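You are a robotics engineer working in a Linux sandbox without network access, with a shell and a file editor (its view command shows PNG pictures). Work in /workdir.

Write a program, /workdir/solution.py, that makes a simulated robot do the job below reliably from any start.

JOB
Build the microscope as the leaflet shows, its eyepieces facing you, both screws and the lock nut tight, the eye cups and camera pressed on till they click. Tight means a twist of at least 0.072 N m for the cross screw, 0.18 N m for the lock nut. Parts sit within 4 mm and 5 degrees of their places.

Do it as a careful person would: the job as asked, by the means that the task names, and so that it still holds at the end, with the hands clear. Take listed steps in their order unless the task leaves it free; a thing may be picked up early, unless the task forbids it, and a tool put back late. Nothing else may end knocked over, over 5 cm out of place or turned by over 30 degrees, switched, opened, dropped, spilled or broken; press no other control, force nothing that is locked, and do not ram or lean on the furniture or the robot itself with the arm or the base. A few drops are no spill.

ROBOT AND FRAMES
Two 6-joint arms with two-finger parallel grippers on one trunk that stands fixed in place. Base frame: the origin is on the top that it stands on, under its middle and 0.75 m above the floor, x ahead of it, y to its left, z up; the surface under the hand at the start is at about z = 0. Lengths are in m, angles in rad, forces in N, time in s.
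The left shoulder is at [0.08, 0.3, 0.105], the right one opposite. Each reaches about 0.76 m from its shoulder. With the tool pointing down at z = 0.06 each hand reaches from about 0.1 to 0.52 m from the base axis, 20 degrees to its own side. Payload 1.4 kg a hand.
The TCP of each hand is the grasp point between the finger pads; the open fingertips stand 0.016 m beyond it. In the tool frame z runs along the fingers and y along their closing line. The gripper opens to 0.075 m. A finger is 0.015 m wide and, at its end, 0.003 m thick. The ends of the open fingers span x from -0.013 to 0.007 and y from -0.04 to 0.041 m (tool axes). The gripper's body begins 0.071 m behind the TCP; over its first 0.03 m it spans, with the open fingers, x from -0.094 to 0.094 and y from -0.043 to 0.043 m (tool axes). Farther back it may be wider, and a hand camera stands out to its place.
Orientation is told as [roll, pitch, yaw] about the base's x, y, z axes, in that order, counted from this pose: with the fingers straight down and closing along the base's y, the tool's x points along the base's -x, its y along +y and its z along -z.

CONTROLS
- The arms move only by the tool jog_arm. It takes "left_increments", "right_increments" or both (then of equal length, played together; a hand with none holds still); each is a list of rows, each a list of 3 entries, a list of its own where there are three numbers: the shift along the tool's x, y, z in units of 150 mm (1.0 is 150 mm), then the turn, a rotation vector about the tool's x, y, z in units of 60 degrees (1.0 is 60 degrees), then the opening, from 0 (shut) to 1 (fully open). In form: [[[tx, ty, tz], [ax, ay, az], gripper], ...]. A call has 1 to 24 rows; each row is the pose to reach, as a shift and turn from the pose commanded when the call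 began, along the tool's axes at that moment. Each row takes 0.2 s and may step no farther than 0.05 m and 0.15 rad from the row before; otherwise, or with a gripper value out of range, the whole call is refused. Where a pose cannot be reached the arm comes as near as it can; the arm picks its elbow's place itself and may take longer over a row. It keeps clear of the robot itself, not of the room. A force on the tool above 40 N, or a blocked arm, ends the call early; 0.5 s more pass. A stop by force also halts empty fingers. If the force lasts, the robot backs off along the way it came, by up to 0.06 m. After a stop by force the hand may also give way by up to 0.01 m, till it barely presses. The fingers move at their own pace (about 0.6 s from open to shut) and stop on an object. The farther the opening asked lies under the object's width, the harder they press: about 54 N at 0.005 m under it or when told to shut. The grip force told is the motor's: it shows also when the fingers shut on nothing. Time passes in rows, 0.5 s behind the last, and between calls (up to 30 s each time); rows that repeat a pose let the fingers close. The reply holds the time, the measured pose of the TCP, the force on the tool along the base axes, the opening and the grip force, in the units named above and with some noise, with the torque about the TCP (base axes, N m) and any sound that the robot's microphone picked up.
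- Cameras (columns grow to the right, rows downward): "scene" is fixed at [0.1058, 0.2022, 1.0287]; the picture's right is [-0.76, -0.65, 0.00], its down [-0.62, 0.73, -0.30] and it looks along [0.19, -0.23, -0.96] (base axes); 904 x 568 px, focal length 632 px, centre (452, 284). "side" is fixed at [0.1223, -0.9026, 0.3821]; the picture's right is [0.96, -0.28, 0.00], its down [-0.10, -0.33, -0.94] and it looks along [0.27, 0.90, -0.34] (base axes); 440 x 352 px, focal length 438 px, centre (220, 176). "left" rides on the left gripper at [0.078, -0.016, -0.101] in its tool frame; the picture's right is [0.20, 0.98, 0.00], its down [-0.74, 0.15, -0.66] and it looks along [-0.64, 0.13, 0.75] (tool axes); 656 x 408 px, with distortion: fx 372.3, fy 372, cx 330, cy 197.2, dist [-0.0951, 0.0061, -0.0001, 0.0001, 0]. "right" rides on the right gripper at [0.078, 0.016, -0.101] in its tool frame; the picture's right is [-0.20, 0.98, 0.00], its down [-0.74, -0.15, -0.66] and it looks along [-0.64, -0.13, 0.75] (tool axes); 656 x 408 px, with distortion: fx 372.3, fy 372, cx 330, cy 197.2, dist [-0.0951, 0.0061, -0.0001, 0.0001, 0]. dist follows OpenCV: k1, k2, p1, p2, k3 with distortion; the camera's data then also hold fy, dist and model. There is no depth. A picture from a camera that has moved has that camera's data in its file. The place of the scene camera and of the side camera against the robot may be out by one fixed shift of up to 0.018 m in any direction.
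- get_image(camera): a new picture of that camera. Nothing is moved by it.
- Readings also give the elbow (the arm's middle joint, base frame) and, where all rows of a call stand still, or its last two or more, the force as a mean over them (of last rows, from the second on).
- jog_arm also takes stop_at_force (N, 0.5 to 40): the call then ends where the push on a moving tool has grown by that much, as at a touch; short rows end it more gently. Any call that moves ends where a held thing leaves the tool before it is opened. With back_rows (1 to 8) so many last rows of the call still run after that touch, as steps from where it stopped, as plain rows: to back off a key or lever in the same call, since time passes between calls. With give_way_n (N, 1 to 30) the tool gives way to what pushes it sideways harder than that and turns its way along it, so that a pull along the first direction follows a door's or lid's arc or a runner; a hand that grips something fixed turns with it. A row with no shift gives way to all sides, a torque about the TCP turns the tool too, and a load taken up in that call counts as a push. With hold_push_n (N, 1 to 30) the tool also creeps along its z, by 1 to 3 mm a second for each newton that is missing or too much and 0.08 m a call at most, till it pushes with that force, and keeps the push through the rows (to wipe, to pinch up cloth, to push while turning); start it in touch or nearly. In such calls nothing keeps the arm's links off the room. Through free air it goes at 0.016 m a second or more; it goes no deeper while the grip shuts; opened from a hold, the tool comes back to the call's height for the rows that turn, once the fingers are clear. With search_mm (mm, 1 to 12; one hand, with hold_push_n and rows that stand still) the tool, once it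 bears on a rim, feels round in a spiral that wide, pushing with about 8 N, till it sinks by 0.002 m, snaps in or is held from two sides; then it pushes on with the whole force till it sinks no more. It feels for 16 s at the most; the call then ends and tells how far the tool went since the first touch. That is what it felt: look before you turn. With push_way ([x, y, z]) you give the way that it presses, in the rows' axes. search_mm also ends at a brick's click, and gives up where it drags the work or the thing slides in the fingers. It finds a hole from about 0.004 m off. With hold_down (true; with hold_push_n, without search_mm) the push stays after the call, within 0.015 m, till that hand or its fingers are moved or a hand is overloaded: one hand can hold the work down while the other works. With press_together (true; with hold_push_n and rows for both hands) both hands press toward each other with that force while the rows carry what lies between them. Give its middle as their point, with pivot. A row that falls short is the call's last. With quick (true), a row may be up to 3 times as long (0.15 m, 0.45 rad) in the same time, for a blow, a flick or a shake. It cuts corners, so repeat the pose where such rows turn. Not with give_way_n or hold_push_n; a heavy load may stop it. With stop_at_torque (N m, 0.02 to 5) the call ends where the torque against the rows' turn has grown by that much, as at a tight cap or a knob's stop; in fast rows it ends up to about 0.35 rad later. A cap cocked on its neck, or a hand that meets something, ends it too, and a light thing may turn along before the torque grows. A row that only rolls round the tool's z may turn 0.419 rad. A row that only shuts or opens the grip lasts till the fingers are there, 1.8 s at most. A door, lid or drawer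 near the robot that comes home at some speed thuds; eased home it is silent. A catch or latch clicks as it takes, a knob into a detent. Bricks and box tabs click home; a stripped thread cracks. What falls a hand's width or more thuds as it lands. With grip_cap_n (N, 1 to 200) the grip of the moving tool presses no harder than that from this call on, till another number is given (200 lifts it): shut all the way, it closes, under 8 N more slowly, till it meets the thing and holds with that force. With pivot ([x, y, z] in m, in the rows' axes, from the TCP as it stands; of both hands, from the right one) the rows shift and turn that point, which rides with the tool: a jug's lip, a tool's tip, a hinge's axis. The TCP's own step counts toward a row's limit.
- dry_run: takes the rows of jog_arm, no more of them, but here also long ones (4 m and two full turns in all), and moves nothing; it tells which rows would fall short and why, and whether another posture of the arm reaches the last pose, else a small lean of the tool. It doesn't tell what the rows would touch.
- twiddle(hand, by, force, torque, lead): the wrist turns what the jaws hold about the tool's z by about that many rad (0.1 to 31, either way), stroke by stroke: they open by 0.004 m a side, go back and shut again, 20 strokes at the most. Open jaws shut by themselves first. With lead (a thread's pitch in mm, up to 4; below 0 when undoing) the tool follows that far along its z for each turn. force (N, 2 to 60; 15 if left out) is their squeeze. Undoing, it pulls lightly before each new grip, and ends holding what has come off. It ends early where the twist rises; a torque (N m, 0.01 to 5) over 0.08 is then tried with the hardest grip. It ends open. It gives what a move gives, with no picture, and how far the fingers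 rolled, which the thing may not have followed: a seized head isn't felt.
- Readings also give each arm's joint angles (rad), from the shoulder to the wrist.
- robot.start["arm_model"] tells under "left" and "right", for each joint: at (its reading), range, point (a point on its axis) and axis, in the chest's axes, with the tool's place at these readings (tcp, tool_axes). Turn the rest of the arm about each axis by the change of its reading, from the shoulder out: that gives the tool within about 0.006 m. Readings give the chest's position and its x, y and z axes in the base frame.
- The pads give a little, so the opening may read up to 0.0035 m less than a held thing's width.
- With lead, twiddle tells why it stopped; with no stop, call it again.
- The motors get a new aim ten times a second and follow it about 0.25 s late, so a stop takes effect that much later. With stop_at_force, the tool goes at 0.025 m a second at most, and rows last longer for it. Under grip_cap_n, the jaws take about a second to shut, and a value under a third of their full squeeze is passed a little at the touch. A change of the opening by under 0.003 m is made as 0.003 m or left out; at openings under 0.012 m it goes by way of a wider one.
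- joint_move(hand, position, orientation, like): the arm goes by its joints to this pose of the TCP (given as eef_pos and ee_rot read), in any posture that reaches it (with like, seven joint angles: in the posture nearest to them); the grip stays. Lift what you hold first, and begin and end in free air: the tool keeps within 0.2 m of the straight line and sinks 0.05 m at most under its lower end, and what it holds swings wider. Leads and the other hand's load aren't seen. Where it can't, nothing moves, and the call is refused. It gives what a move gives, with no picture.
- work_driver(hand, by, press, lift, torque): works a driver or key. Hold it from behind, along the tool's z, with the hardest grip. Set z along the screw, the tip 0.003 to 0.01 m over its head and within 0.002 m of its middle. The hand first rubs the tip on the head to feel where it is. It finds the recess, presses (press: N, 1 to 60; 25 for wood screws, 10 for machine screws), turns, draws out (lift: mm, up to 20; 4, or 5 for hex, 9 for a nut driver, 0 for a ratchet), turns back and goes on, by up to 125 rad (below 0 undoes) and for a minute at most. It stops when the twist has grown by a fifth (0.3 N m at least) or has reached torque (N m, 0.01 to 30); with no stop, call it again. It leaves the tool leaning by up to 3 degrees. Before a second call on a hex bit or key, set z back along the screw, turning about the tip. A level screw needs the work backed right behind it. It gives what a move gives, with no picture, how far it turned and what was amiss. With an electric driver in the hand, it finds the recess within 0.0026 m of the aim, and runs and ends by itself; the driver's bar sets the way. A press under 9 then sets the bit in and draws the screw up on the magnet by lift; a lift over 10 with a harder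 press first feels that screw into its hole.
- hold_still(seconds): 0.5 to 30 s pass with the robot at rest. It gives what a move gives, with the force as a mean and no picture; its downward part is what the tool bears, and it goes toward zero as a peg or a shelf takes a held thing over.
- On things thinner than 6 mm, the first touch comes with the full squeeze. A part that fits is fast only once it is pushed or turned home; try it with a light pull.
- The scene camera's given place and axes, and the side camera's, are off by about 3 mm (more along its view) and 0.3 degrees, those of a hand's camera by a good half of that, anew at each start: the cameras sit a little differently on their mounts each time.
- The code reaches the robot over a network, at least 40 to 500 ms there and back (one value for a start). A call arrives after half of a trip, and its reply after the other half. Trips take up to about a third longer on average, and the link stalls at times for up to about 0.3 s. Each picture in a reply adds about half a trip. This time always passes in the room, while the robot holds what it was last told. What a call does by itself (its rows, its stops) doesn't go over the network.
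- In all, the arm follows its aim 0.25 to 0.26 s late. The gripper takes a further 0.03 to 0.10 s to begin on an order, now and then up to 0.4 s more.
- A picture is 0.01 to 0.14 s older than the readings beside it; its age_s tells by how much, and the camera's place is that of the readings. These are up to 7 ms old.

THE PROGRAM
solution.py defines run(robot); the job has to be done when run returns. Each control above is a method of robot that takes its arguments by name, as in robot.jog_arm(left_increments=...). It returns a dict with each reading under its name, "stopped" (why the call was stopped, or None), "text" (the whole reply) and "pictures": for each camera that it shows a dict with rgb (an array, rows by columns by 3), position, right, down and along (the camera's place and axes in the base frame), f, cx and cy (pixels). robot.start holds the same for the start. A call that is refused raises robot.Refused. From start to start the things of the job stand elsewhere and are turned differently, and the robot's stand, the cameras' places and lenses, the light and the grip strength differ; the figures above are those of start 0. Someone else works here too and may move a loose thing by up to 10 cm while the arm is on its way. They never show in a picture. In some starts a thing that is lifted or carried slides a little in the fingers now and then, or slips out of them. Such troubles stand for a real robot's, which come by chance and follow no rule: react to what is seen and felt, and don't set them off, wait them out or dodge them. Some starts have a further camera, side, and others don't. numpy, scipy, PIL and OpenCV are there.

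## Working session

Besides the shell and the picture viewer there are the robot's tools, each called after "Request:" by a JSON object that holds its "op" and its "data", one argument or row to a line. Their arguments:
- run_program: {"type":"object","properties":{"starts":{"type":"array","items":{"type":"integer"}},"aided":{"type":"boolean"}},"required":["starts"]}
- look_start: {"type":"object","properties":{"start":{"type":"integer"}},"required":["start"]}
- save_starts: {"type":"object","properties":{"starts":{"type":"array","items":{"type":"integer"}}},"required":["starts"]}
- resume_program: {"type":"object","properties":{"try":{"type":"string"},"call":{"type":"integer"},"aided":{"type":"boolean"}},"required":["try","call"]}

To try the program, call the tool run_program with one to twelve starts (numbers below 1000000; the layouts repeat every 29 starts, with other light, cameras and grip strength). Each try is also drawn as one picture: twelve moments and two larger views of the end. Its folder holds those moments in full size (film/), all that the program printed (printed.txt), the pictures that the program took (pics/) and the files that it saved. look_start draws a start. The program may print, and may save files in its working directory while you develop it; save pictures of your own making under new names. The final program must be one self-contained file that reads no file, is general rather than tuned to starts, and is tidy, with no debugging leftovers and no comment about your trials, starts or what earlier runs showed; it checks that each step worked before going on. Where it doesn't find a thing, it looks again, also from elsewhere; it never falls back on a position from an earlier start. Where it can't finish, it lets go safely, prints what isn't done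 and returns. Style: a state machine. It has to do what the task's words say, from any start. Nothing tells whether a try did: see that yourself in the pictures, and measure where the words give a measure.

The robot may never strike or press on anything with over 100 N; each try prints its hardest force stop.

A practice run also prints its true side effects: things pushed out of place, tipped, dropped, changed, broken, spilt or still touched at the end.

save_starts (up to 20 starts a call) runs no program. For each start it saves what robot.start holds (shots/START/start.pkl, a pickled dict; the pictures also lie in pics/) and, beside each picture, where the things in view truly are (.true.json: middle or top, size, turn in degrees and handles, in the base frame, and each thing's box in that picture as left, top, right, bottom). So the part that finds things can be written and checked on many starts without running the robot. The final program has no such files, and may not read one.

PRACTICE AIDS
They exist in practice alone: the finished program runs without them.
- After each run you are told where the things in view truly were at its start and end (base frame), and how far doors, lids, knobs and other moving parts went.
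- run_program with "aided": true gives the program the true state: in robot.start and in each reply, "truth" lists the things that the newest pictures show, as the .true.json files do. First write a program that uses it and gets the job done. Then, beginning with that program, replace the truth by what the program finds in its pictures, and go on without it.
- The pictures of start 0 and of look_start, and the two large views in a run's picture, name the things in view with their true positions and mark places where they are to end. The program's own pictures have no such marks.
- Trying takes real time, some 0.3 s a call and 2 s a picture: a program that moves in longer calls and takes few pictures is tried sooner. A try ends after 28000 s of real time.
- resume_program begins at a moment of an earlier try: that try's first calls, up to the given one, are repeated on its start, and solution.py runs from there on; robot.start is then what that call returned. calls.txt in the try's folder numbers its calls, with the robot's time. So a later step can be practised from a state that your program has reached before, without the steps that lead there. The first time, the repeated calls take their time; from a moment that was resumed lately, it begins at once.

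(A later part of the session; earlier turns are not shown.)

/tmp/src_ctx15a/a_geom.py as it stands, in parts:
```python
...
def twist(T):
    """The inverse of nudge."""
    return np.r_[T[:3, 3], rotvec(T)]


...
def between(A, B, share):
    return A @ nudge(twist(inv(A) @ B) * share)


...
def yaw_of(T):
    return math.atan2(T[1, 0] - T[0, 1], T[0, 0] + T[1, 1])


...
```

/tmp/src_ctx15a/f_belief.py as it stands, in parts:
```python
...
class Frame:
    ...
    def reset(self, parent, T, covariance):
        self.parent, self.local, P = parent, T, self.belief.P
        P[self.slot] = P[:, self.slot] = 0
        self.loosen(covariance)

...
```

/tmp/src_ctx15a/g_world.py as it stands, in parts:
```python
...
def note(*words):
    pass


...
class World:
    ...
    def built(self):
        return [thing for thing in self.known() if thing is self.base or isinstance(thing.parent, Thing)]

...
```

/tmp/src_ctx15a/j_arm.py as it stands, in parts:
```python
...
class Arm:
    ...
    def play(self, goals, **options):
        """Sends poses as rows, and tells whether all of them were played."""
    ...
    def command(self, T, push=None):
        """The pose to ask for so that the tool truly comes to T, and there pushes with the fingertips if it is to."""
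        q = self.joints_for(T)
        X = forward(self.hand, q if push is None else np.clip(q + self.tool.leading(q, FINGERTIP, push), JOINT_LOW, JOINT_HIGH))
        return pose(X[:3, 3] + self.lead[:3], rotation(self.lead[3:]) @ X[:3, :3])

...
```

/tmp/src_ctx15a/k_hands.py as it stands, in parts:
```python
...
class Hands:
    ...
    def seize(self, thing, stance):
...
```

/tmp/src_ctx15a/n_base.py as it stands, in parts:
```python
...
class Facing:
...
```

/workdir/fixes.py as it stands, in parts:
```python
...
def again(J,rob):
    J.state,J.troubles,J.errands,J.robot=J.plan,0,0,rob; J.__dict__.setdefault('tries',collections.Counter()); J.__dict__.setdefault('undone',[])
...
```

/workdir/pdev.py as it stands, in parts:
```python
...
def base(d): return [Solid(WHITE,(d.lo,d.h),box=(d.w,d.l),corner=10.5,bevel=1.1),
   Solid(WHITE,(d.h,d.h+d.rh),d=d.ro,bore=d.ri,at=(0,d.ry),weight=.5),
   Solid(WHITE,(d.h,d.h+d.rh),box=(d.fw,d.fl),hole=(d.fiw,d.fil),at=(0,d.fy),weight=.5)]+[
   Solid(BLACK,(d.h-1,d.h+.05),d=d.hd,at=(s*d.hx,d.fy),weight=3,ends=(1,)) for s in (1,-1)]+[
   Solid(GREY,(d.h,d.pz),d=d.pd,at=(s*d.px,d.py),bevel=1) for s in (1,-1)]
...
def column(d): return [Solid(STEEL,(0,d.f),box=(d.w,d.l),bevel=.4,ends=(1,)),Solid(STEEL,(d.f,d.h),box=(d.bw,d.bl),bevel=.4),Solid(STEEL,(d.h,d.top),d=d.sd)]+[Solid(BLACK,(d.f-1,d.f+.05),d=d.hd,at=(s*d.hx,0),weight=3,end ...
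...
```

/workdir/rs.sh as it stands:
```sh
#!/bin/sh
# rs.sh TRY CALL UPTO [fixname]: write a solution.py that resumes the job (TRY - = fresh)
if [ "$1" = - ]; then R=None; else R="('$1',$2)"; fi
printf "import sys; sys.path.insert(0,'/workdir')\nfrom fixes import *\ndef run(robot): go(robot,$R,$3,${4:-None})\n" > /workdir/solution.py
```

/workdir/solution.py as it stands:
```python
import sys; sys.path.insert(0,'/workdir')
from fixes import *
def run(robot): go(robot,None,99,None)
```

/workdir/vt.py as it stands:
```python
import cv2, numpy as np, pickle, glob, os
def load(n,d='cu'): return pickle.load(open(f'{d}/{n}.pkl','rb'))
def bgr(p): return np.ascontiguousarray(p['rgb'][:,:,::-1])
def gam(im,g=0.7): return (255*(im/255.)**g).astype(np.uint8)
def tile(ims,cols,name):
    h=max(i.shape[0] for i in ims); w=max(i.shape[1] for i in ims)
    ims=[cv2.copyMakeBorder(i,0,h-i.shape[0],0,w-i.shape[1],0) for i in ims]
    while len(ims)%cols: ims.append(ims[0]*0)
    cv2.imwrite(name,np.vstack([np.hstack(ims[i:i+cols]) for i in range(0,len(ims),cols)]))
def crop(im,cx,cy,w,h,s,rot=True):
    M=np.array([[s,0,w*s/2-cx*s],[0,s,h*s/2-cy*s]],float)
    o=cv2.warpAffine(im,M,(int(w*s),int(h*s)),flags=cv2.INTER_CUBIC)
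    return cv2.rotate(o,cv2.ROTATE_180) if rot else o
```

```bash
cd /workdir; grep -n "def reaches" -A36 src/i_plan.py; grep -n "def refuses" -A4 src/g_world.py; ./lg.sh 78 170 81 360 420
```

```text
133:    def reaches(self, hand, T, grip, rise):
134-        """The part's like poses in which a hand reaches a grip over the table, with the strain; the easiest first."""
135-        poses = T @ np.array(self.kind.turns)
136-        tips = (poses @ grip.T)[:, 2] @ (LOW_POINTS + np.outer((0, grip.width / 2, 0, 0), np.sign(LOW_POINTS[1])))
137-        found = []
138-        for P in poses[tips.min(1) > self.kind.gap - 0.5 * MM]:
139-            strain = self.strain(hand, P @ grip.T)
140-            if strain < math.inf:
141-                found.append((strain + self.strain(hand, pose(rise) @ P @ grip.T), P))
142-        return sorted((option for option in found if option[0] < math.inf), key=lambda option: option[0])
143-
144-    def stance(self, hand, T, grip, rise, options=None):
145-        """The best way to stand at the part in pose T, from where it can be raised by the vector rise."""
146-        for strain, P in options or self.reaches(hand, T, grip, rise):
147-            tool = P @ grip.T
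148-            lifted = [pose(rise * s) @ tool for s in np.linspace(0, 1, int(norm(rise) / 0.02) + 2)]
149-            cost = self.crowding(hand, lifted, grip.width)
150-            for gape in (16 * MM, 7 * MM) if cost < math.inf else ():
151-                opening = min(grip.width + gape, 75 * MM)
152-                for way in (-tool[:3, 2], unit(UP - tool[:3, 2]), UP):
153-                    standoff, poses, coming = self.approach(hand, P, tool, way, opening)
154-                    if coming < math.inf:
155-                        return Stance(hand, P, grip, way, standoff, opening, lifted + poses, strain / 2 + max(cost, coming) + 2 * MM / gape)
156-        return None
157-
158-    def approach(self, hand, P, tool, way, opening):
159-        """The length, poses and cost of a straight way from the part to where the open hand has room to arrive."""
160-        def gap(X):
161-            balls = moved(inv(P) @ X, hand_balls(hand, opening))
162-            return (self.kind.shape.distance(balls[:, :3]) - balls[:, 3]).min()
163-
164-        for standoff in STANDOFFS:
165-            poses = [pose(way * standoff * s) @ tool for s in (0, 0.3, 0.6, 1)]
166-            if gap(poses[-1]) > 11 * MM:
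167-                cost = self.crowding(hand, poses, opening) if all(gap(X) > 1.5 * MM for X in poses[:-1]) else math.inf
168-                if cost == math.inf or self.crowding(hand, poses[-1:], opening, self.ARRIVAL_GAP) < math.inf:
169-                    return standoff, poses, cost
158:    def refuses(self, hand, q):
159-        """Whether an attempt has failed at about these joint angles."""
160-        return any(hand == other and np.abs(q - p).max() < 0.2 for other, p in self.refused)
161-
162-    def doubt_in(self, thing):
361   firm True 0.0073 [2.4 -0.2 1.4] [-0.05 -0.02 0.19] [-3.0 -1.3 1.1|-0.2 -0.9 -1.4]
364   firm True 0.0073 [4 0.2 -2] [0.01 0 0.18] [-3.0 -0.9 0.9|-0.4 -1.1 -1.0]
366 == right screw next=plan t=631 cpu=49
366 == right screw next=face t=631 cpu=49
366 facing 4.082 44 32 r c0.7 l64 w20 h86 z82
380 grip column 0.0198 [0.4 0.3 0.3|-0.1 -0.0 -0.3]
384 base turned 0.0248 [5.2 -5 -16.3] [-0.08 0.1 0.97] [-4.6 3.1 -6.3|-1.8 1.1 -0.5]
388   sought stage clip 0.2566 0.3297 [0.0 0.0 0.0|0.0 0.0 0.0]
392 == right screw next=plan t=685 cpu=52
392 == right screw next=face t=685 cpu=52
392 facing 2.776 18 18 r c0.8 l72 w24 h72 z81
404 grip column 0.0238 [0.1 -0.3 1.2|-0.2 0.0 0.2]
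406 base turned 0.0304 [0.7 -2.3 -19.1] [0.11 -0.31 0.73] [-6.7 5.3 -2.5|-2.3 0.9 -1.4]
414   sought stage clip 0.007322 0.2428 [0.0 0.0 0.0|0.0 0.0 0.0]
414   sought stage clip 0.1515 0.2837 [0.0 0.0 0.0|0.0 0.0 0.0]
414   sought base 0.09047 0.2111 [0.0 0.0 0.0|0.0 0.0 0.0]
414 TROUBLE the base is not in its place
414 == right screw next=plan t=725 cpu=61
414 == right screw next=fetch t=725 cpu=61
414 swing 12 72
414 errand right screw zoom barrel False r c0.3 l33 w58 h15 z82 r c0.7 l33 w58 h60 z82 [0.115 -0.105]
```

```bash
cd /workdir; cat ov.py | head -30; python3 ov.py 78_81 388 392 410 414 -s 0.9
```

```text
# ov.py RUN n1 n2 ... [-r raw] [-b before] [-c x,y,w,h] [-s scale] [-k kindname]: tile overlays
from dev import *
from vt import tile,gam
a=sys.argv[1:]; c=None; s=1.0; kn=None
if '-c' in a: c=list(map(int,a[a.index('-c')+1].split(',')))
if '-s' in a: s=float(a[a.index('-s')+1])
if '-k' in a: kn=a[a.index('-k')+1]
ns=[x for i,x in enumerate(a[1:],1) if x.isdigit() and a[i-1] not in('-s',)]; ims=[]
for n in ns:
    w,d,name=replay(a[0],n); v=w.view(d,name)
    if '-b' not in a: w.follow(v); print(n,brief(v))
    back=inv(v.camera.T); vis=[t for t in w.known() if v.picture.may_show(apply(back@t.T,t.shape.centre),t.shape.radius)]
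    bodies=[(t.shape,back@t.T) for t in vis]; S=max(s,2)
    im=dv.draw(v.picture,bodies,S,ks=[] if '-r' in a else range(len(vis)),g=0.7)
    if kn:
        t=min((t for t in vis if kn in t.kind.name),key=lambda t:norm(apply(back@t.T,t.shape.centre))); uv=v.picture.project(apply(back@t.T,t.shape.centre)); W,H_=(c or [0,0,160,160])[2:]
        cc=[int(max(0,uv[0]-W/2)),int(max(0,uv[1]-H_/2)),W,H_]
    else: cc=c
    if cc: im=im[int(S*cc[1]):int(S*(cc[1]+cc[3])),int(S*cc[0]):int(S*(cc[0]+cc[2]))]
    im=cv2.resize(im,None,fx=s/S,fy=s/S,interpolation=cv2.INTER_AREA); cv2.putText(im,n,(3,14),0,.5,(255,255,255)); ims.append(im)
tile(ims,min(len(ims),max(1,1400//ims[0].shape[1])),'v/a.png')
388 barre:225/0.78 base:54/0.27 colum:105/0.59 camer:93/0.53 cup:47/0.93 disc:38/0.04 clip:41/0.26 head:24/0.37 eyepi:14/0.95
  nudged base 0.06693 0.8732 [18.0 5.3 -0.3|-0.0 -0.0 18.3]
  nudged camera 0.343 0.6211 [-1.6 -0.3 0.0|0.0 0.0 -0.7]
392 base:243/0.87 colum:151/0.92 disc:90/0.41 barre:77/0.86 clip:55/0.91 camer:54/0.62 clip:56/0.89 screw:7/0.77
410 barre:305/0.80 colum:111/0.62 head:26/0.82
414 base:288/0.05 barre:177/0.89 colum:172/0.18 block:159/0.74 disc:102/0.05 cup:73/0.83 clip:59/0.01 clip:55/0.15 camer:37/0.37 tube:34/0.53
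```

View /workdir/v/a.png

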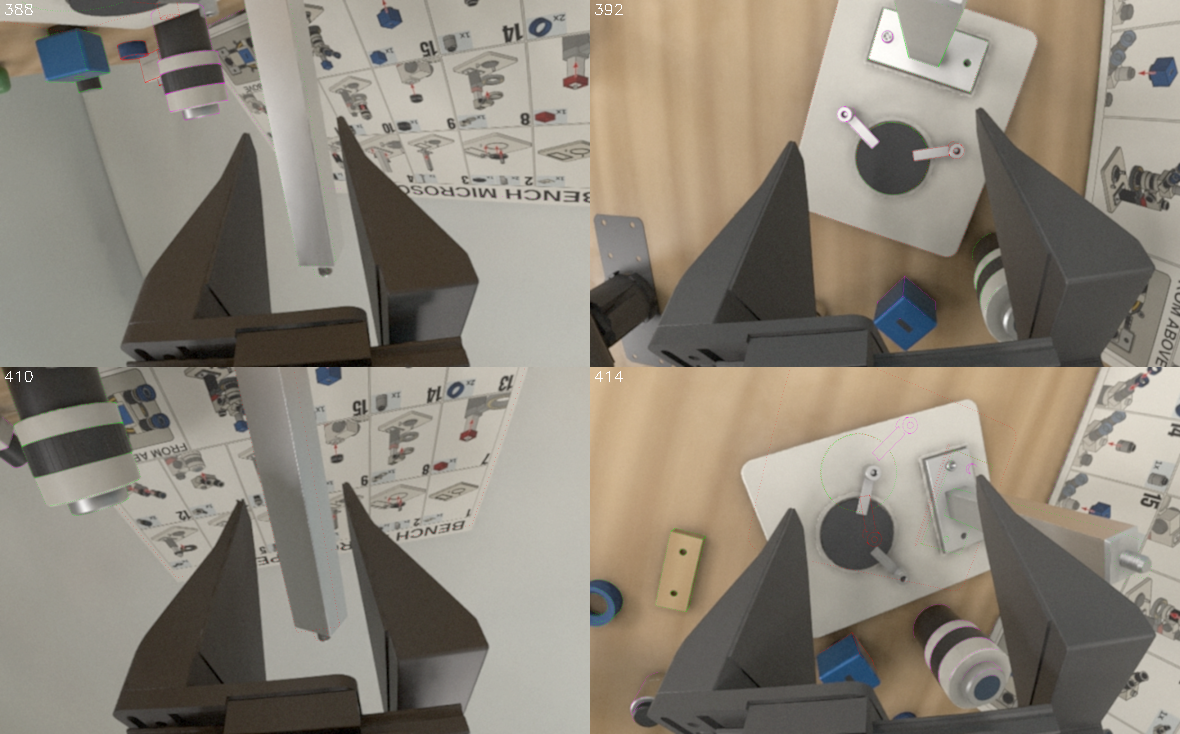

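```bash
cd /workdir; cat >> fixes.py <<'E'
def liftx(J,rob):
    again(J,rob); H,w=J.hands,J.world
    def tru():
        r=rob.get_image(camera='scene'); return [(t['centre'],t['yaw'],t.get('tilt')) for t in rob.truth if 'base' in t['name']]
    def st():
        f=Facing(H,J.built['column']); base,seat=f.base,f.column.local
        arm=H.seize(f.column,f.stance); f.column.reset(base,seat,f.column.play)
        held=inv(base.T)@arm.tool.T; note('START',tru(),arm.force)
        ps=f.poses[:f.count]; ps=[between(A,B,s) for A,B in zip(ps,ps[1:]) for s in (.5,1)]
        k0=next(k for k,T in enumerate(ps) if abs(yaw_of(inv(ps[0])@T))>.01); ps=ps[:k0+24]
        for n,lift in enumerate((20,16,12,7,25)):
            seq=ps if n==0 else ps[k0:] if n%2==0 else ps[k0:][::-1]
            arm.play([arm.command(seq[0]@held,UP*lift*s) for s in ((.3,.6,1,1,1) if n==0 else (1,1,1))]); note('LIFTED',lift,tru(),arm.force,arm.tool.width,twist(inv(seq[0]@held)@arm.tool.T))
            for part in (seq[:len(seq)//2],seq[len(seq)//2:]):
                arm.play([arm.command(T@held,UP*lift) for T in part]); note('TURNED',lift,round(yaw_of(part[-1])/DEG),part[-1][:2,3],tru(),arm.force,np.array(arm.reply[arm.hand+'_wrist_torque']),arm.tool.width,twist(inv(part[-1]@held)@arm.tool.T))
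        J.state=None
    J.state=st
E
./rs.sh 078_start81 366 99 liftx
```

```text
(no output)
```

Request:
{"op": "resume_program", "data": {
  "try": "078_start81",
  "call": 366,
  "aided": true
}}

```text
start 81: the program ran to its end; ended at 693 s after 45 calls; force stops 0; side effects: mi column is still touched; picture: runs/079_start81/film.png
truly, at the start (base frame, m): microscope base middle [0.392, -0.076, 0.015], turned 87.0 degrees; stage disc middle [0.161, -0.093, 0.004], turned 43.0 degrees; stage clip middle [0.417, 0.111, 0.009], turned 86.0 degrees; stage clip middle [0.145, -0.158, 0.009], turned -178.0 degrees; upright column middle [0.589, 0.196, 0.089], turned -180.0 degrees; long spacer middle [0.529, 0.317, 0.035], turned 148.0 degrees; ring lamp middle [0.31, 0.122, 0.01], turned 176.0 degrees; short spacer middle [0.498, 0.149, 0.01], turned -169.0 degrees; focus arm middle [0.302, 0.264, 0.025], turned -87.0 degrees; zoom barrel middle [0.464, -0.221, 0.051], turned -118.0 degrees; binocular head middle [0.579, -0.42, 0.031], turned 89.0 degrees; eyepiece middle [0.431, -0.394, 0.022], turned 89.0 degrees; eyepiece middle [0.285, -0.29, 0.022], turned -64.0 degrees; camera tube middle [0.225, -0.337, 0.021], turned -64.0 degrees; cross screw middle [0.235, 0.032, 0.004], turned -50.0 degrees; cross screw middle [0.241, -0.087, 0.004], turned 159.0 degrees
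truly, at the end (base frame, m): microscope base middle [0.327, -0.089, 0.023], turned 69.0 degrees; stage disc middle [0.355, -0.1, 0.027], turned 51.0 degrees; stage clip middle [0.328, -0.126, 0.033], turned 38.0 degrees; stage clip middle [0.352, -0.062, 0.034], turned -83.0 degrees; upright column middle [0.279, -0.07, 0.12], turned 68.0 degrees; long spacer middle [0.529, 0.317, 0.035], turned 148.0 degrees; ring lamp middle [0.31, 0.122, 0.01], turned 176.0 degrees; short spacer middle [0.498, 0.149, 0.01], turned -169.0 degrees; focus arm middle [0.302, 0.264, 0.025], turned -87.0 degrees; zoom barrel middle [0.466, -0.221, 0.051], turned -120.0 degrees; binocular head middle [0.579, -0.42, 0.031], turned 89.0 degrees; eyepiece middle [0.431, -0.394, 0.022], turned 89.0 degrees; eyepiece middle [0.285, -0.29, 0.022], turned -64.0 degrees; camera tube middle [0.225, -0.337, 0.021], turned -64.0 degrees; cross screw middle [0.235, 0.032, 0.004], turned -50.0 degrees; lock nut middle [0.14, 0.086, 0.009], turned 56.0 degrees
```

```bash
cd /workdir; grep -E "START|LIFTED|TURNED|!" runs/079_start81/log.txt | cut -c1-220
```

```text
381 START [([0.391, -0.074, 0.015], 86.0, 0)] [0.2 -1.7 0.7]
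383 LIFTED 20 [([0.367, -0.072, 0.03], 85.0, 7)] [11.8 1.3 -25.8] 0.0201 [-28.4 6.6 -9.9|-0.2 -1.8 3.9]
384    ! stopped in row 16 (right hand): the arm was blocked; the commanded pose is now the measured one
385 TURNED 20 68 [0.36 -0.0978] [([0.333, -0.089, 0.02], 72.0, 3)] [-4.5 2.3 -7.2] [-0.68 -0.78 0.15] 0.0205 [-6.8 16.1 -12.1|-3.4 2.4 4.5]
386    ! stopped in row 7 (right hand): the arm was blocked; the commanded pose is now the measured one
387 TURNED 20 32 [0.36 -0.0978] [([0.339, -0.088, 0.022], 69.0, 4)] [-2.8 4.8 -13.5] [-0.35 -0.32 0.7] 0.0208 [0.6 -8.3 -44.7|-31.1 2.0 -8.5]
388    ! stopped in row 8 (right hand): the arm was blocked; the commanded pose is now the measured one
389 LIFTED 16 [([0.34, -0.074, 0.02], 42.0, 3)] [-7.8 6.2 -4.2] 0.0208 [-11.9 14.6 -17.8|-7.9 2.8 2.5]
390    ! stopped in row 7 (right hand): the arm was blocked; the commanded pose is now the measured one
391 TURNED 16 57 [0.36 -0.0978] [([0.349, -0.081, 0.018], 38.0, 2)] [-6 4.8 -9] [-0.56 -0.33 0.46] 0.0201 [-28.1 5.9 14.7|18.7 -1.0 12.7]
392    ! stopped in row 7 (right hand): the arm was blocked; the commanded pose is now the measured one
393 TURNED 16 84 [0.36 -0.0978] [([0.347, -0.104, 0.015], 55.0, 0)] [-15 -1.4 -2.3] [-1.1 -1.07 -0.57] 0.0205 [-19.5 0.6 9.5|25.6 -0.5 15.3]
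395 LIFTED 12 [([0.369, -0.113, 0.018], 71.0, 2)] [-6.4 -5.4 -20] 0.0205 [-19.9 -18.9 -10.0|7.5 -3.5 4.9]
397 TURNED 12 59 [0.36 -0.0978] [([0.362, -0.097, 0.018], 56.0, 2)] [7.3 1.8 -23.1] [0.17 0.51 0.43] 0.0198 [-27.2 -11.6 -5.6|3.5 -3.5 2.9]
399 TURNED 12 32 [0.36 -0.0978] [([0.359, -0.085, 0.022], 31.0, 5)] [0.2 -5.5 -27] [0.81 0.34 0.41] 0.0198 [-34.7 -2.6 -4.2|0.8 -3.5 5.0]
401 LIFTED 7 [([0.358, -0.086, 0.019], 32.0, 3)] [-5.6 1.3 -10.1] 0.0198 [-26.8 -1.3 -1.9|0.3 -2.5 3.5]
403 TURNED 7 57 [0.36 -0.0978] [([0.364, -0.108, 0.015], 47.0, 0)] [-5 -0.4 -10.9] [-0.17 -0.36 -1.1] 0.0205 [-18.6 -14.9 -2.6|5.4 -2.4 3.3]
405 TURNED 7 84 [0.36 -0.0978] [([0.373, -0.124, 0.015], 62.0, 0)] [-7.5 -3.7 -12.7] [-0.21 -0.23 -1.26] 0.0234 [-15.1 -22.9 -7.4|8.6 -2.5 3.7]
407 LIFTED 25 [([0.355, -0.076, 0.052], 80.0, 8)] [-1.5 -0.3 -30.4] 0.0201 [-66.4 -9.0 -15.5|2.2 -11.8 3.2]
408    ! stopped in row 6 (right hand): the arm was blocked; the commanded pose is now the measured one
409 TURNED 25 59 [0.36 -0.0978] [([0.344, -0.091, 0.023], 77.0, 5)] [-1.4 5.1 -16.3] [-0.17 -0.12 0.73] 0.0205 [-26.0 -4.1 -30.5|-14.5 -3.2 0.2]
410    ! stopped in row 6 (right hand): the arm was blocked; the commanded pose is now the measured one
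411 TURNED 25 32 [0.36 -0.0978] [([0.327, -0.089, 0.022], 69.0, 5)] [-6.6 -4.1 -10.4] [0.21 -1.29 0.64] 0.0221 [-14.3 -2.7 -59.6|-30.1 -0.9 -4.0]
```

```bash
cd /workdir; cat src/g_world.py
```

```text
from f_belief import *
# ---------------------------------------------------------------------------------------------
# The things on the table, followed from picture to picture.

HOVER = 17 * MM
SEEN, LIKELY, SURE = 0.45, 1.3, 1.55


def on_table(T, metres, degrees):
    """The covariance of a thing that rests on the table and may slide and turn there."""
    A = adjoint(inv(T) @ shift(T[0, 3], T[1, 3], 0))
    return A @ spread((metres, metres, 0.05 * MM), np.array([0.03, 0.03, degrees])) @ A.T


def loosely(shape, metres, degrees):
    """The covariance of a thing that may shift any way and turn about its middle."""
    A = adjoint(pose(shape.centre))
    return A @ spread(metres, degrees) @ A.T


def misheading(base):
    """The turn that makes the base face the robot."""
    return (math.pi / 2 - yaw_of(base.T)) % (2 * math.pi) - math.pi


class Thing(Frame):
    """A part or fixture.

    grain is the finest pixel size at which its kind has been checked and worth the best match found then.
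    play is how it may move in its seat, and rise the way by which it comes free.
    misses counts the pictures that have lacked it since it was last seen. Once it has been lost, it may have fallen over."""

    def __init__(self, belief, kind):
        super().__init__(belief, None, np.eye(4), np.zeros((6, 6)))
        self.kind, self.shape, self.known, self.grain, self.worth = kind, kind.shape, False, math.inf, 0.0
        self.play, self.rise, self.misses, self.fallen = np.zeros((6, 6)), UP * HOVER, 0, False

    @property
    def rests(self):
        return self.kind.rests if self.fallen else self.kind.rests[:1]

    @property
    def loose(self):
        return self.parent is None and not any(getattr(other, "parent", None) is self for other in self.belief.members)

    @property
    def spins(self):
        return self.play[5, 5] > (2 * DEG) ** 2

    def spin(self):
        """The covariance of an unnoticed turn in its seat."""
        return np.diag(np.eye(6)[5] * self.play[5, 5])

    def put(self, T, metres, degrees):
        self.reset(None, T, on_table(T, metres, degrees if self.kind.has_heading(T) else 0.1))
        self.known, self.rise, self.misses = True, UP * HOVER, 0

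    def relabel(self, T):
        """Takes a pose that leaves the thing alike as its pose."""
        A, P = adjoint(inv(T) @ self.T), self.belief.P
        self.local = self.local @ inv(self.T) @ T
        P[self.slot] = A @ P[self.slot]
        P[:, self.slot] = P[:, self.slot] @ A.T

    def nudged(self):
        """The covariance of an unnoticed push or slip."""
        if self.parent is None:
            return on_table(self.T, 5 * MM, 6 if self.kind.has_heading(self.T) else 0.1)
        return loosely(self.shape, 3 * MM, np.array([4, 4, 6 if self.kind.folds else 0.1]))


class View:
    """A picture, the camera that took it, and how well each thing was seen in it."""

    def __init__(self, picture, camera):
        self.picture, self.camera = picture, camera
        self.quality, self.amount = {}, {}

    def shows(self, thing):
        return self.quality.get(thing, 0.0) > SEEN

    def lacks(self, thing, quality=SEEN):
        return thing in self.quality and self.amount[thing] > 20 and self.quality[thing] <= quality


ROBOT = [(STAND, np.eye(4))] + [(ARM_FOOT, shift(x, y, 0)) for x, y, _ in ROOT.values()]


def note(*words):
    pass


def desc(stance):
    return ""


class Table:
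    """A map of where the table has been seen bare, where something unknown lies on it, and how smooth it has looked."""

    CELL, CORNER, SIZE, CLUTTER = 5 * MM, np.array([-0.06, -0.9]), (160, 300), 0.028

    def __init__(self):
        self.points = np.c_[np.indices(self.SIZE).reshape(2, -1).T * self.CELL + self.CORNER, np.zeros(np.prod(self.SIZE))]
        self.bare, self.taken = np.zeros(self.SIZE, bool), np.zeros(self.SIZE, bool)
        self.room, self.smoothness = np.ones(self.SIZE), np.zeros(self.SIZE, int)

    def spacing(self, mask):
        return cv2.distanceTransform(mask.astype(np.uint8), cv2.DIST_L2, 5).clip(0, 200) * self.CELL

    def around(self, things):
        """The cells under and next to these things."""
        named = np.zeros(self.SIZE, np.uint8)
        for thing in things:
            cells = (apply(thing.T, thing.kind.skin)[:, :2] - self.CORNER) / self.CELL
            cv2.fillConvexPoly(named, cv2.convexHull(np.round(cells[:, ::-1]).astype(np.int32)), 1)
        return self.spacing(named == 0) <= 0.02

    def mark(self, bare, taken, marred, things):
        self.smoothness = np.clip(self.smoothness + np.where(marred, -2, bare).reshape(self.SIZE), -3, 1)
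        self.bare |= bare.reshape(self.SIZE)
        self.taken = (self.taken | taken.reshape(self.SIZE)) & ~self.around(things)
        self.room = self.spacing(self.bare | ~self.taken)

    def vacate(self, thing):
        """Where a part has stood, another can stand."""
        self.smoothness[self.around([thing])] = 1

    def distances(self, points):
        """How far points are from the table and from the unknown things on it."""
        i, j = np.clip(np.round((points[:, :2] - self.CORNER) / self.CELL).astype(int), 0, np.array(self.SIZE) - 1).T
        return np.minimum(points[:, 2], np.hypot(self.room[i, j], np.maximum(points[:, 2] - self.CLUTTER, 0)))

    def clear_points(self, radius):
        x, y, _ = self.points.T
        return self.points[(self.spacing(self.smoothness > 0).ravel() > radius) & (x > 0.05) & (x < 0.62)][::3]

    def shun(self, point):
        self.smoothness[(np.linalg.norm(self.points[:, :2] - point[:2], axis=1) < 0.02).reshape(self.SIZE)] = -3


class World:
    def __init__(self, start):
        self.belief = Belief()
        self.tools = {hand: Tool(self.belief, hand, inverse(hand, told_pose(start, hand))) for hand in HANDS}
        self.cameras = {hand: tool.camera for hand, tool in self.tools.items()}
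        self.cameras["scene"] = Frame(self.belief, None, camera_pose(start["pictures"]["scene"]), spread(10 * MM, 0.5))
        self.things = [Thing(self.belief, kind) for kind in [BASE, *(step.kind for step in STEPS), BLOCK, LEAFLET, LEAFLET]]
        self.base, self.table, self.refused, self.mirages = self.things[0], Table(), [], []
        self.clicked = self.thudded = False
        self.rng = np.random.default_rng(0)
        self.blanks = {hand: Picture(start["pictures"][hand]) for hand in HANDS}

    def listen(self, reply):
        heard = " ".join(line for line in reply["text"].splitlines() if line.startswith("heard"))
        self.clicked |= "click" in heard or "snap" in heard
        self.thudded |= "thud" in heard

    def refuses(self, hand, q):
        """Whether an attempt has failed at about these joint angles."""
        return any(hand == other and np.abs(q - p).max() < 0.2 for other, p in self.refused)

    def doubt_in(self, thing):
        """Gives up a thing's place. It will take a better match to find it there again."""
        thing.known = False
        self.mirages.append((thing.kind, thing.T[:3, 3]))

    def worth_needed(self, kind, T):
        count = sum(other is kind and norm(place - T[:3, 3]) < 0.02 for other, place in self.mirages)
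        return min(LIKELY + 0.08 * count, SURE)

    def doubtful(self):
        return [thing for thing in self.movable() if thing.worth < SURE]

    def known(self):
        return [thing for thing in self.things if thing.known]

    def movable(self):
        return [thing for thing in self.known() if thing.loose and thing.kind.grips]

    def built(self):
        return [thing for thing in self.known() if thing is self.base or isinstance(thing.parent, Thing)]

    def coming(self, kind):
        """The shapes and poses of the parts that are still to be built on before the last one of a kind is fetched."""
        poses, bodies = {"base": self.base.T @ rz(misheading(self.base) * self.askance())}, []
        for step in STEPS[:max(k for k, step in enumerate(STEPS) if step.kind is kind)]:
            poses[step.name] = poses[step.carrier] @ step.seat
            bodies.append((step.kind.shape, poses[step.name]))
        return bodies[len(self.built()) - 1:]

    def askance(self, degrees=16):
        """Whether the base has to be turned to face the robot."""
        return abs(misheading(self.base)) > degrees * DEG

    def may_hold(self, place):
        """Whether a place is near enough to the base for a part of its kit to lie there."""
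        return abs(place[1] - self.base.T[1, 3]) < 0.52 if self.base.known else place[1] < 0.45

    def obstacles(self, without=None):
        """The shapes and poses of the known things. Where the next kit's leaflet has not been made out, it is given room."""
        bodies = [(thing.shape, thing.T) for thing in self.known() if thing is not without]
        if self.base.known and not any(thing.known and not self.may_hold(thing.T[:3, 3]) for thing in self.things[-2:]):
            bodies.append((LEAFLET.shape, shift(0.52, self.base.T[1, 3] + 0.72, 0)))
        return bodies

    def screened(self, point, eye):
        """Whether a leaflet stands in or near a line of sight."""
        line = point + np.outer(np.linspace(0.15, 1, 12), eye - point)
        return any(t.shape.distance(apply(inv(t.T), line)).min() < 0.018 for t in self.things[-2:] if t.known)

    def unknown_height(self):
        """How high the tallest part stands that has not been found."""
        return max([t.shape.high[2] for t in self.things[:-3] if not t.known], default=0.0)

    def hide_fingers(self, picture, hand, opening):
        for hull in finger_hulls(hand, opening):
            picture.cover(apply(inv(self.cameras[hand].local), hull), 4, picture.free)

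    def blank(self, hand, opening):
        """A picture that only tells which part of a hand camera's view the fingers leave free."""
        picture = copy.copy(self.blanks[hand])
        picture.free = picture.free.copy()
        self.hide_fingers(picture, hand, opening)
        return picture

    def view(self, data, name):
        """Makes a view of a camera's picture, with the robot masked out."""
        picture, camera = Picture(data), self.cameras[name]
        back = inv(camera.T)
        for hand, tool in self.tools.items():
            if hand == name:
                self.hide_fingers(picture, hand, tool.width)
            else:
                picture.cover_balls(moved(back, tool.balls(tool.q, tool.width)))
        return View(picture, camera)

    def fit(self, view, thing, extra=0.0):
        back = inv(view.camera.T)
        others = [t for t in self.known() if t is not thing and (t in view.amount or t.kind is LEAFLET)]
        bodies = [(t.shape, t.T) for t in [thing] + others] + ROBOT
        return Fit(view.picture, [(shape, back @ T) for shape, T in bodies], thing.doubt(view.camera) + extra)

    def observe(self, view, thing, steady=False):
        """Fits a thing to a view and corrects the belief by it. A steady thing is sought farther off only if it isn't seen."""
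        best, tool = self.fit(view, thing), view.camera.parent
        view.amount[thing] = best.amount
        if best.amount < 6:
            return
        may_stray = best.amount > (60 if thing is self.base else 15) and not isinstance(thing.parent, Thing)
        if best.solve().quality < (SEEN if steady else 0.7) and may_stray:
            wide = self.fit(view, thing, thing.nudged()).solve()
            moves = best.edges.jacobian(view.picture, best.guess) @ (wide.x - best.x)
            if wide.quality > max(best.quality + 0.15, 0.7 if steady else 0.55) and np.abs(moves).max() > 2.5:
                note("  nudged", thing.kind.name, best.quality, wide.quality, wide.x)
                thing.loosen(thing.nudged())
                if tool and not any(view.shows(t) and t.parent is not tool for t in view.quality):
                    tool.loosen(6 * tool.wobble())
                best = wide
        view.quality[thing] = best.quality if best.misfit < 40 else 0.0
        thing.misses += best.amount > 40 and best.quality < 0.25
        if view.shows(thing):
            thing.misses = 0
            self.belief.observe(thing.against(view.camera)[1], *best.information())

    def seek(self, view, thing, poses, doubt):
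        """Tries a thing that is seen badly, together with what rides on it, at other poses against its parent."""
        local, group = thing.local, [thing] + [t for t in view.amount if t.parent is thing]
        carried = [adjoint(inv(t.T) @ thing.T) for t in group]
        share = (thing.doubt(thing.parent) + doubt) @ np.linalg.pinv(thing.doubt(view.camera) + doubt)
        now = np.average([view.quality.get(t, 0.0) for t in group], weights=[view.amount.get(t, 0.0) + 1 for t in group])
        found = [(max(0.55, now + 0.15), None)]
        for thing.local in poses:
            fits = [self.fit(view, t, A @ doubt @ A.T) for t, A in zip(group, carried)]
            seen = [fit.solve() for fit in fits if fit.amount > 15]
            if seen:
                quality = np.average([fit.quality for fit in seen], weights=[fit.amount for fit in seen])
                found.append((quality, thing.local @ nudge(share @ fits[0].x) if fits[0] in seen else thing.local))
        quality, T = max(found, key=lambda f: f[0])
        thing.local = local if T is None else T
        note("  sought", thing.kind.name, now, max([f[0] for f in found[1:]], default=0), twist(inv(local) @ thing.local))
        if T is not None:
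            thing.loosen(doubt)
            for t in group:
                self.observe(view, t)

    def follow(self, view, steady=None):
        """Fits the known things to a view, the plainest first."""
        back = inv(view.camera.T)
        view.amount = {t: 0.0 for t in self.known() if view.picture.may_show(apply(back @ t.T, t.shape.centre), t.shape.radius)}
        amounts = {t: self.fit(view, t).amount * (3 if t.kind is BASE else 1) for t in view.amount if t.kind is not LEAFLET}
        for thing in sorted(amounts, key=lambda t: -amounts[t]):
            self.observe(view, thing, thing is steady)
        return view
```

```bash
cd /workdir; cat src/k_hands.py
```

```text
from j_arm import *
# ---------------------------------------------------------------------------------------------
# Looking, picking and putting.

POSTURES = [rz(heading * DEG) @ ry(-lean * DEG) @ DOWN @ rz(roll * DEG)
            for heading in range(0, 360, 20) for lean in (0, 15, 30, 45) for roll in (0, 45, -45, 90, -90, 135, -135, 180)
            if lean or not roll]
LOOKOUTS = np.array([(0.5, 0.3), (0.2, 0.3), (0.18, 0.1), (0.45, 0.1), (0.47, -0.12), (0.17, -0.1), (0.18, -0.29), (0.48, -0.3)])


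class Hands:
    def __init__(self, robot):
        self.robot, self.world = robot, World(robot.start)
        self.arms = {hand: Arm(robot, self.world, hand) for hand in HANDS}

    def look(self, camera, steady=None):
        reply = self.robot.get_image(camera=camera)
        data = reply["pictures"][camera]
        self.world.listen(reply)
        if camera in self.arms:
            self.arms[camera].read_picture(data)
        view = self.world.follow(self.world.view(data, camera), steady)
        for thing in self.world.built():
            if thing.spins and view.lacks(thing):
                self.world.seek(view, thing, [thing.local @ rz(a * DEG) for a in (-6, 6, -14, 14, -24, 24, -36, 36)], thing.spin())
        return view

    def look_at_load(self, arm, steady=False):
        """Looks at the held thing, which may have slid or swung between the pads."""
        thing, spot = arm.held, arm.grasp.spot
        view, size = self.look(arm.hand, thing if steady else None), min(thing.shape.radius, 0.035)
        if view.quality.get(thing, 1.0) < (SEEN if steady else 0.55) and thing.kind is not SCREW:
            down, A = -arm.tool.T[2, :3] * (1, 0, 1), adjoint(inv(thing.local) @ pose(spot))
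            poses = [pose(down * drop * size) @ about(spot, ry(angle * DEG)) @ thing.local
                     for drop in (0, 0.25, 0.5) for angle in (0, -12, 12, -24, 24)]
            self.world.seek(view, thing, poses, A @ spread(np.array([0.12 * size, 0.5 * MM, 0.12 * size]), np.array([3, 5, 3])) @ A.T)
        return view

    def park(self, hand):
        arm = self.arms[hand]
        if np.abs(arm.tool.q - PARK[hand]).max() > 0.1:
            arm.travel(PARK[hand], FULL, self.world.unknown_height())

    def park_both(self):
        for hand in sorted(HANDS, key=lambda hand: -norm(self.arms[hand].tool.q - PARK[hand])):
            self.park(hand)

    def use(self, hand):
        self.park(OTHER[hand])
        return self.arms[hand]

    def viewpoint(self, hand, point, distances, wish, floor=0.0):
        """Joints at which the hand's camera looks at a point. wish gives a cost for the line of sight."""
        tool, options = self.world.tools[hand], []
        space = Space(self.world, hand, self.world.obstacles(), True, floor)
        ray = MOUNT[hand][:3, :3] @ unit(np.array([0, -0.18, 1]))
        for k, distance in enumerate(distances):
            for R in POSTURES:
                T = pose(point) @ R @ pose(-MOUNT[hand][:3, 3] - ray * distance)
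                q = tool.rough_joints(T) if T[2, 3] > floor + 0.03 else None
                if joint_room(q) > 0.1 and not self.world.refuses(hand, q):
                    options.append((wish(R[:3, :3] @ ray) + 0.15 * norm(q - tool.q) + 0.2 * k, len(options), q, (T @ MOUNT[hand])[:3, 3]))
        ranked = sorted((cost + 2 * self.world.screened(point, eye), k, q) for cost, k, q, eye in sorted(options)[:300])
        return next((q for _, _, q in ranked if all(min(space.gaps(q, width)) > 0.02 for width in (FULL, 0.02))), None)

    def inspect(self, point, wish, hand="right", distances=(0.17, 0.21, 0.26)):
        """Looks at a point from near by with a hand's camera."""
        q = self.viewpoint(hand, point, distances, wish)
        if q is not None:
            self.use(hand).travel(q, FULL)
        return self.look(hand)

    def search(self, camera, thorough=False):
        search = Search(self.world, self.look(camera))
        search.run(thorough)
        return search.strangers

    def search_at(self, point, distance, slant=(0, 0), thorough=False):
        """Searches round a point of the table with a hand's camera. Gives the places of what it can't name."""
        floor, sight = self.world.unknown_height(), unit(np.r_[slant, -1.0])
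        for hand in HANDS if point[1] < 0.08 else HANDS[::-1]:
            q = self.viewpoint(hand, np.r_[point[:2], 0], distance + np.arange(4) * 0.05, lambda ray: angle_between(ray, sight), floor)
            if q is not None:
                self.use(hand).travel(q, FULL, floor)
                return self.search(hand, thorough)
        return []

    def survey(self):
        """Looks over the whole table."""
        for camera in ("scene", *HANDS):
            search = Search(self.world, self.world.follow(self.world.view(self.robot.start["pictures"][camera], camera)))
            search.run()
        for hand, arm in self.arms.items():
            arm.play(joint_rows(hand, arm.tool.q, arm.tool.q - (0, 0.4, 0, 0, 0, 0)))
            self.park(hand)
        self.search("scene")
        self.find([self.world.base], np.array([0.35, -0.3]))
        self.look_round()

    def look_round(self):
        for point in self.lookouts():
            self.search_at(point, 0.3)
        self.find(self.world.things[:-3], self.world.base.T[:2, 3])

    def lookouts(self):
        base = self.world.base
        return np.clip(LOOKOUTS + (0, base.T[1, 3] if base.known else -0.25), -0.75, 0.6)

    def find(self, things, near):
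        """Searches round a place, then wherever something unnamed lies, from new sides till the things are found."""
        for distance, slant in ((0.26, (0, 0)), (0.2, (0.5, -0.4)), (0.24, (0.3, 0.7))):
            if all(thing.known for thing in things):
                return
            strangers, seen = self.search_at(near, distance, slant, True), [near]
            if not all(thing.known for thing in things):
                self.park_both()
                strangers += self.search("scene", True) + [thing.T[:3, 3] for thing in self.world.doubtful()]
            while not all(thing.known for thing in things):
                places = [(norm(p[:2] - near) + cost, p[:2]) for group, cost in ((strangers, 0), (self.lookouts(), 0.3)) for p in group
                          if min(norm(p[:2] - other) for other in seen) > 0.07 and -0.02 < p[0] < 0.7 and self.world.may_hold(p)]
                if not places:
                    break
                seen.append(min(places, key=lambda place: place[0])[1])
                strangers += self.search_at(seen[-1], distance, slant, True)

    def forget(self, thing):
        """Takes a thing to be somewhere on the table near where it was. A hand that had it opens."""
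        arm = next((arm for arm in self.arms.values() if arm.held is thing), None)
        thing.attach(None)
        thing.fallen = True
        self.world.doubt_in(thing)
        if arm:
            arm.tool.load = 0.0
            arm.grip(min(arm.holding + 7 * MM, FULL))

    def examine(self, thing, step, skipped=0):
        """Looks at a fitted part till it has been seen well, first from where the hand is unless that is skipped. Tells how well.

        The height of a shallow part shows only from the side."""
        middle, carrier, best = apply(thing.T, thing.shape.centre), thing.parent, 0.0
        hand = max(HANDS, key=lambda hand: norm(self.arms[hand].tool.q - PARK[hand]))
        for other in (thing, carrier):
            other.loosen(other.spin() / 4)
        wishes = (None, lambda ray: abs(ray[2] + (0.7 if step.spins else 0.3)), lambda ray: abs(ray[2] + 0.8) + abs(ray[1] - 0.4),
                  lambda ray: abs(ray[2] + 0.5) + abs(ray[1] + 0.6))
        for k, wish in list(enumerate(wishes))[skipped:]:
            view = self.inspect(middle, wish) if wish else self.look(hand)
            if k and carrier.spins and not view.shows(thing) and not view.shows(carrier):
                self.world.seek(view, carrier, [carrier.local @ rz(angle * DEG) for angle in range(0, 360, 10)], carrier.spin())
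            if k and not view.shows(thing):
                poses = [step.seat @ shift(0, 0, z) @ rz(angle * DEG) for z in np.arange(0, step.depth + 5 * MM, 8 * MM)
                         for angle in (range(0, 360 // thing.kind.folds, 12) if step.spins else (0,))]
                self.world.seek(view, thing, poses, thing.nudged())
            best = max(best, view.quality.get(thing, 0.0))
            note("result", view.quality.get(thing), view.amount.get(thing), step.offset(thing), np.sqrt(np.diag(thing.doubt(thing.parent))))
            if view.shows(thing) and (k or step.depth > 5 * MM):
                break
        if best < (0.55 if self.world.thudded else 0.42):
            raise Lost(thing)
        return best

    def finds_in_seat(self, thing, step, carrier):
        """Whether a part that was lost over its seat has dropped into it."""
        step.place(thing, carrier)
        with contextlib.suppress(Lost):
            if self.examine(thing, step, 1) > 0.6:
                return True
        self.forget(thing)
        return False

    def vouches(self, view, thing):
        """Whether a near view shows a thing where it is believed to be. A screw or a fallen part is easily mistaken, so it is checked anew."""
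        if (thing.kind is SCREW or len(thing.rests) > 1) and thing.loose and thing in view.quality:
            search = Search(self.world, view)
            if search.maps is not None:
                (search.review if thing.kind is SCREW else search.review_rest)(thing)
        return thing.known and view.shows(thing)

    def finds_in_place(self, thing):
        """Looks from near by whether a loose thing lies where it is believed to."""
        hand = "right" if thing.T[1, 3] < 0.08 else "left"
        return self.vouches(self.inspect(apply(thing.T, thing.shape.centre), lambda ray: 2 * ray[2], hand), thing)

    def pick(self, thing, stance):
        arm = self.seize(thing, stance)
        arm.tool.load = thing.kind.mass
        if thing.kind.lowest(thing.T) < 0.01:
            self.world.table.vacate(thing)
        arm.glide([pose(thing.rise) @ arm.tool.T], 5 * MM)

    def draw_in(self, thing, stance):
        """Draws a ring toward the arm with the shut fingertips."""
        arm, pull = self.reach_for(thing, stance), stance.grip.pull
        T = shift(0, 0, -1.5 * MM) @ arm.tool.T
        arm.glide([T, pose(pull) @ T], 3 * MM)
        thing.put(pose(0.7 * pull) @ thing.T, 6 * MM, 0.1)
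        self.withdraw(arm, stance)
        self.forget(thing)
        self.find([thing], thing.T[:2, 3])

    def reach_for(self, thing, stance):
        """Brings the fingers to a thing. One that the coming hand sees badly is first checked from above."""
        arm, grip, middle = self.use(stance.hand), stance.grip.T, apply(stance.T, thing.shape.centre)
        thing.relabel(min((thing.T @ turn for turn in thing.kind.turns), key=lambda T: norm(T - stance.T)))

        def goal(back):
            return pose(stance.way * back) @ thing.T @ grip

        def check_place():
            if np.linalg.norm(apply(thing.T, thing.kind.skin) - apply(stance.T, thing.kind.skin), axis=1).max() > 8 * MM:
                raise Trouble("the %s has moved" % thing.kind.name)

        def seen(checked):
            view = self.look(arm.hand, thing if checked else None)
            found = view.quality.get(thing, 1.0) > 0.2 if checked else self.vouches(view, thing)
            check_place()
            return found

        def reach(back, tolerance):
            arm.settle(goal(back), tolerance)
            if norm((goal(back) - arm.tool.T)[:3, 3]) > tolerance + 3 * MM:
                self.world.refused.append((arm.hand, arm.joints_for(goal(0))))
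                arm.glide([goal(stance.standoff)])
                raise Trouble("the hand does not come to the %s" % thing.kind.name)

        grazing = unit((goal(0) @ MOUNT[arm.hand])[:3, 3] - middle)[2] < 0.45
        for checked in (True,) if grazing else (False, True):
            if checked and not self.vouches(self.inspect(middle, lambda ray: 2 * ray[2], arm.hand), thing):
                raise Lost(thing)
            check_place()
            arm.travel(arm.joints_for(goal(stance.standoff)), stance.opening)
            if seen(checked):
                break
            if checked or not thing.known:
                raise Lost(thing)
        reach(stance.standoff, 2 * MM)
        arm.glide([goal(14 * MM)])
        seen(True)
        reach(14 * MM, 1 * MM)
        arm.glide([goal(0)], 5 * MM)
        reach(0, 0.7 * MM)
        return arm

    def seize(self, thing, stance):
        arm = self.reach_for(thing, stance)
        width = arm.grip(stance.grip.squash and stance.grip.width - stance.grip.squash, 200)
        note("grip", thing.kind.name, width, twist(inv(thing.T @ stance.grip.T) @ arm.tool.T))
        if abs(width - stance.grip.width + 1.3 * MM) > min(3.5 * MM, 0.16 * stance.grip.width):
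            arm.grip(stance.opening)
            self.withdraw(arm, stance)
            raise Lost(thing)
        self.clasp(arm, thing, stance.grip)
        return arm

    def clasp(self, arm, thing, grip):
        """Takes in that the closing fingers have centred the thing and squared it to themselves."""
        thing.attach(arm.tool)
        thing.local, grip = thing.local @ grip.T @ inv(grip.held.T), grip.held
        A = adjoint(inv(thing.local))
        thing.loosen(A @ spread(np.array([0.3, 3, 0.3]) * MM, np.array([2, 0.5, 2])) @ A.T)
        axes = np.eye(6)[[1, 3, 5]]
        arm.tool.measure(thing, axes @ twist(thing.local @ grip.T), np.diag([0.3 * MM, 0.5 * DEG, 0.5 * DEG]) ** 2, axes)
        arm.grasp, arm.holding = grip, arm.tool.width

    def release(self, arm, stance, parent):
        thing = arm.held
        thing.attach(parent)
        arm.tool.load = 0.0
        arm.grip(stance.opening)
        return thing

    def withdraw(self, arm, stance):
        T = arm.tool.T
        arm.glide([pose(stance.way * 8 * MM) @ T], 4 * MM)
        arm.glide([pose(stance.way * stance.standoff) @ T])

    def put(self, stance):
        """Sets the held thing down on the table."""
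        arm = self.arms[stance.hand]
        thing = arm.held

        def goal(height):
            return pose(UP * height) @ stance.T @ inv(thing.local)

        arm.travel(arm.joints_for(goal(HOVER)))
        self.look_at_load(arm)
        note("load", thing.kind.name, twist(thing.local @ stance.grip.T))
        arm.settle(goal(HOVER), 2 * MM)
        arm.glide([goal(4 * MM), goal(-1.5 * MM)], 4 * MM)
        note("put", thing.kind.name, twist(inv(stance.T) @ thing.T))
        miss = apply(thing.T - stance.T, thing.shape.centre)
        if miss[2] > 4 * MM or norm(miss[:2]) > 12 * MM:
            self.world.table.shun(apply(stance.T, thing.shape.centre))
            arm.glide([pose(UP * HOVER) @ arm.tool.T], 5 * MM)
            raise Trouble("the %s does not come down on the table" % thing.kind.name)
        self.release(arm, stance, None)
        thing.put(shift(*(thing.T - stance.T)[:2, 3], 0) @ stance.T, 1.5 * MM, 2)
        self.withdraw(arm, stance)
        self.look(arm.hand)

    def put_away(self, arm, pick):
        """Sets the held thing down, as it now lies in the fingers, on a free spot near where it came from."""
        hold = copy.copy(pick)
        hold.grip = arm.grasp.shifted(inv(arm.held.local))
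        for method, stance in ((Planner, hold), (TightPlanner, hold), (TightPlanner, pick)):
            planner = method(self.world, arm.held)
            errand = planner.transfer([stance], planner.spots(pick.T[:3, 3]))
            if errand:
                return self.put(errand.goal)
        if arm.held.kind.lowest(pick.T) > 0.01:
            raise Stuck("there is no place to put the %s down" % arm.held.kind.name)
        return self.put(pick)

    def lower_and_open(self):
        """The last resort: a held thing is lowered till it rests on something, and let go."""
        for arm in self.arms.values():
            if arm.held:
                arm.glide([shift(0, 0, -arm.held.kind.lowest(arm.held.T)) @ arm.tool.T], 5 * MM, stop_at_force=10)
                self.forget(arm.held)
```

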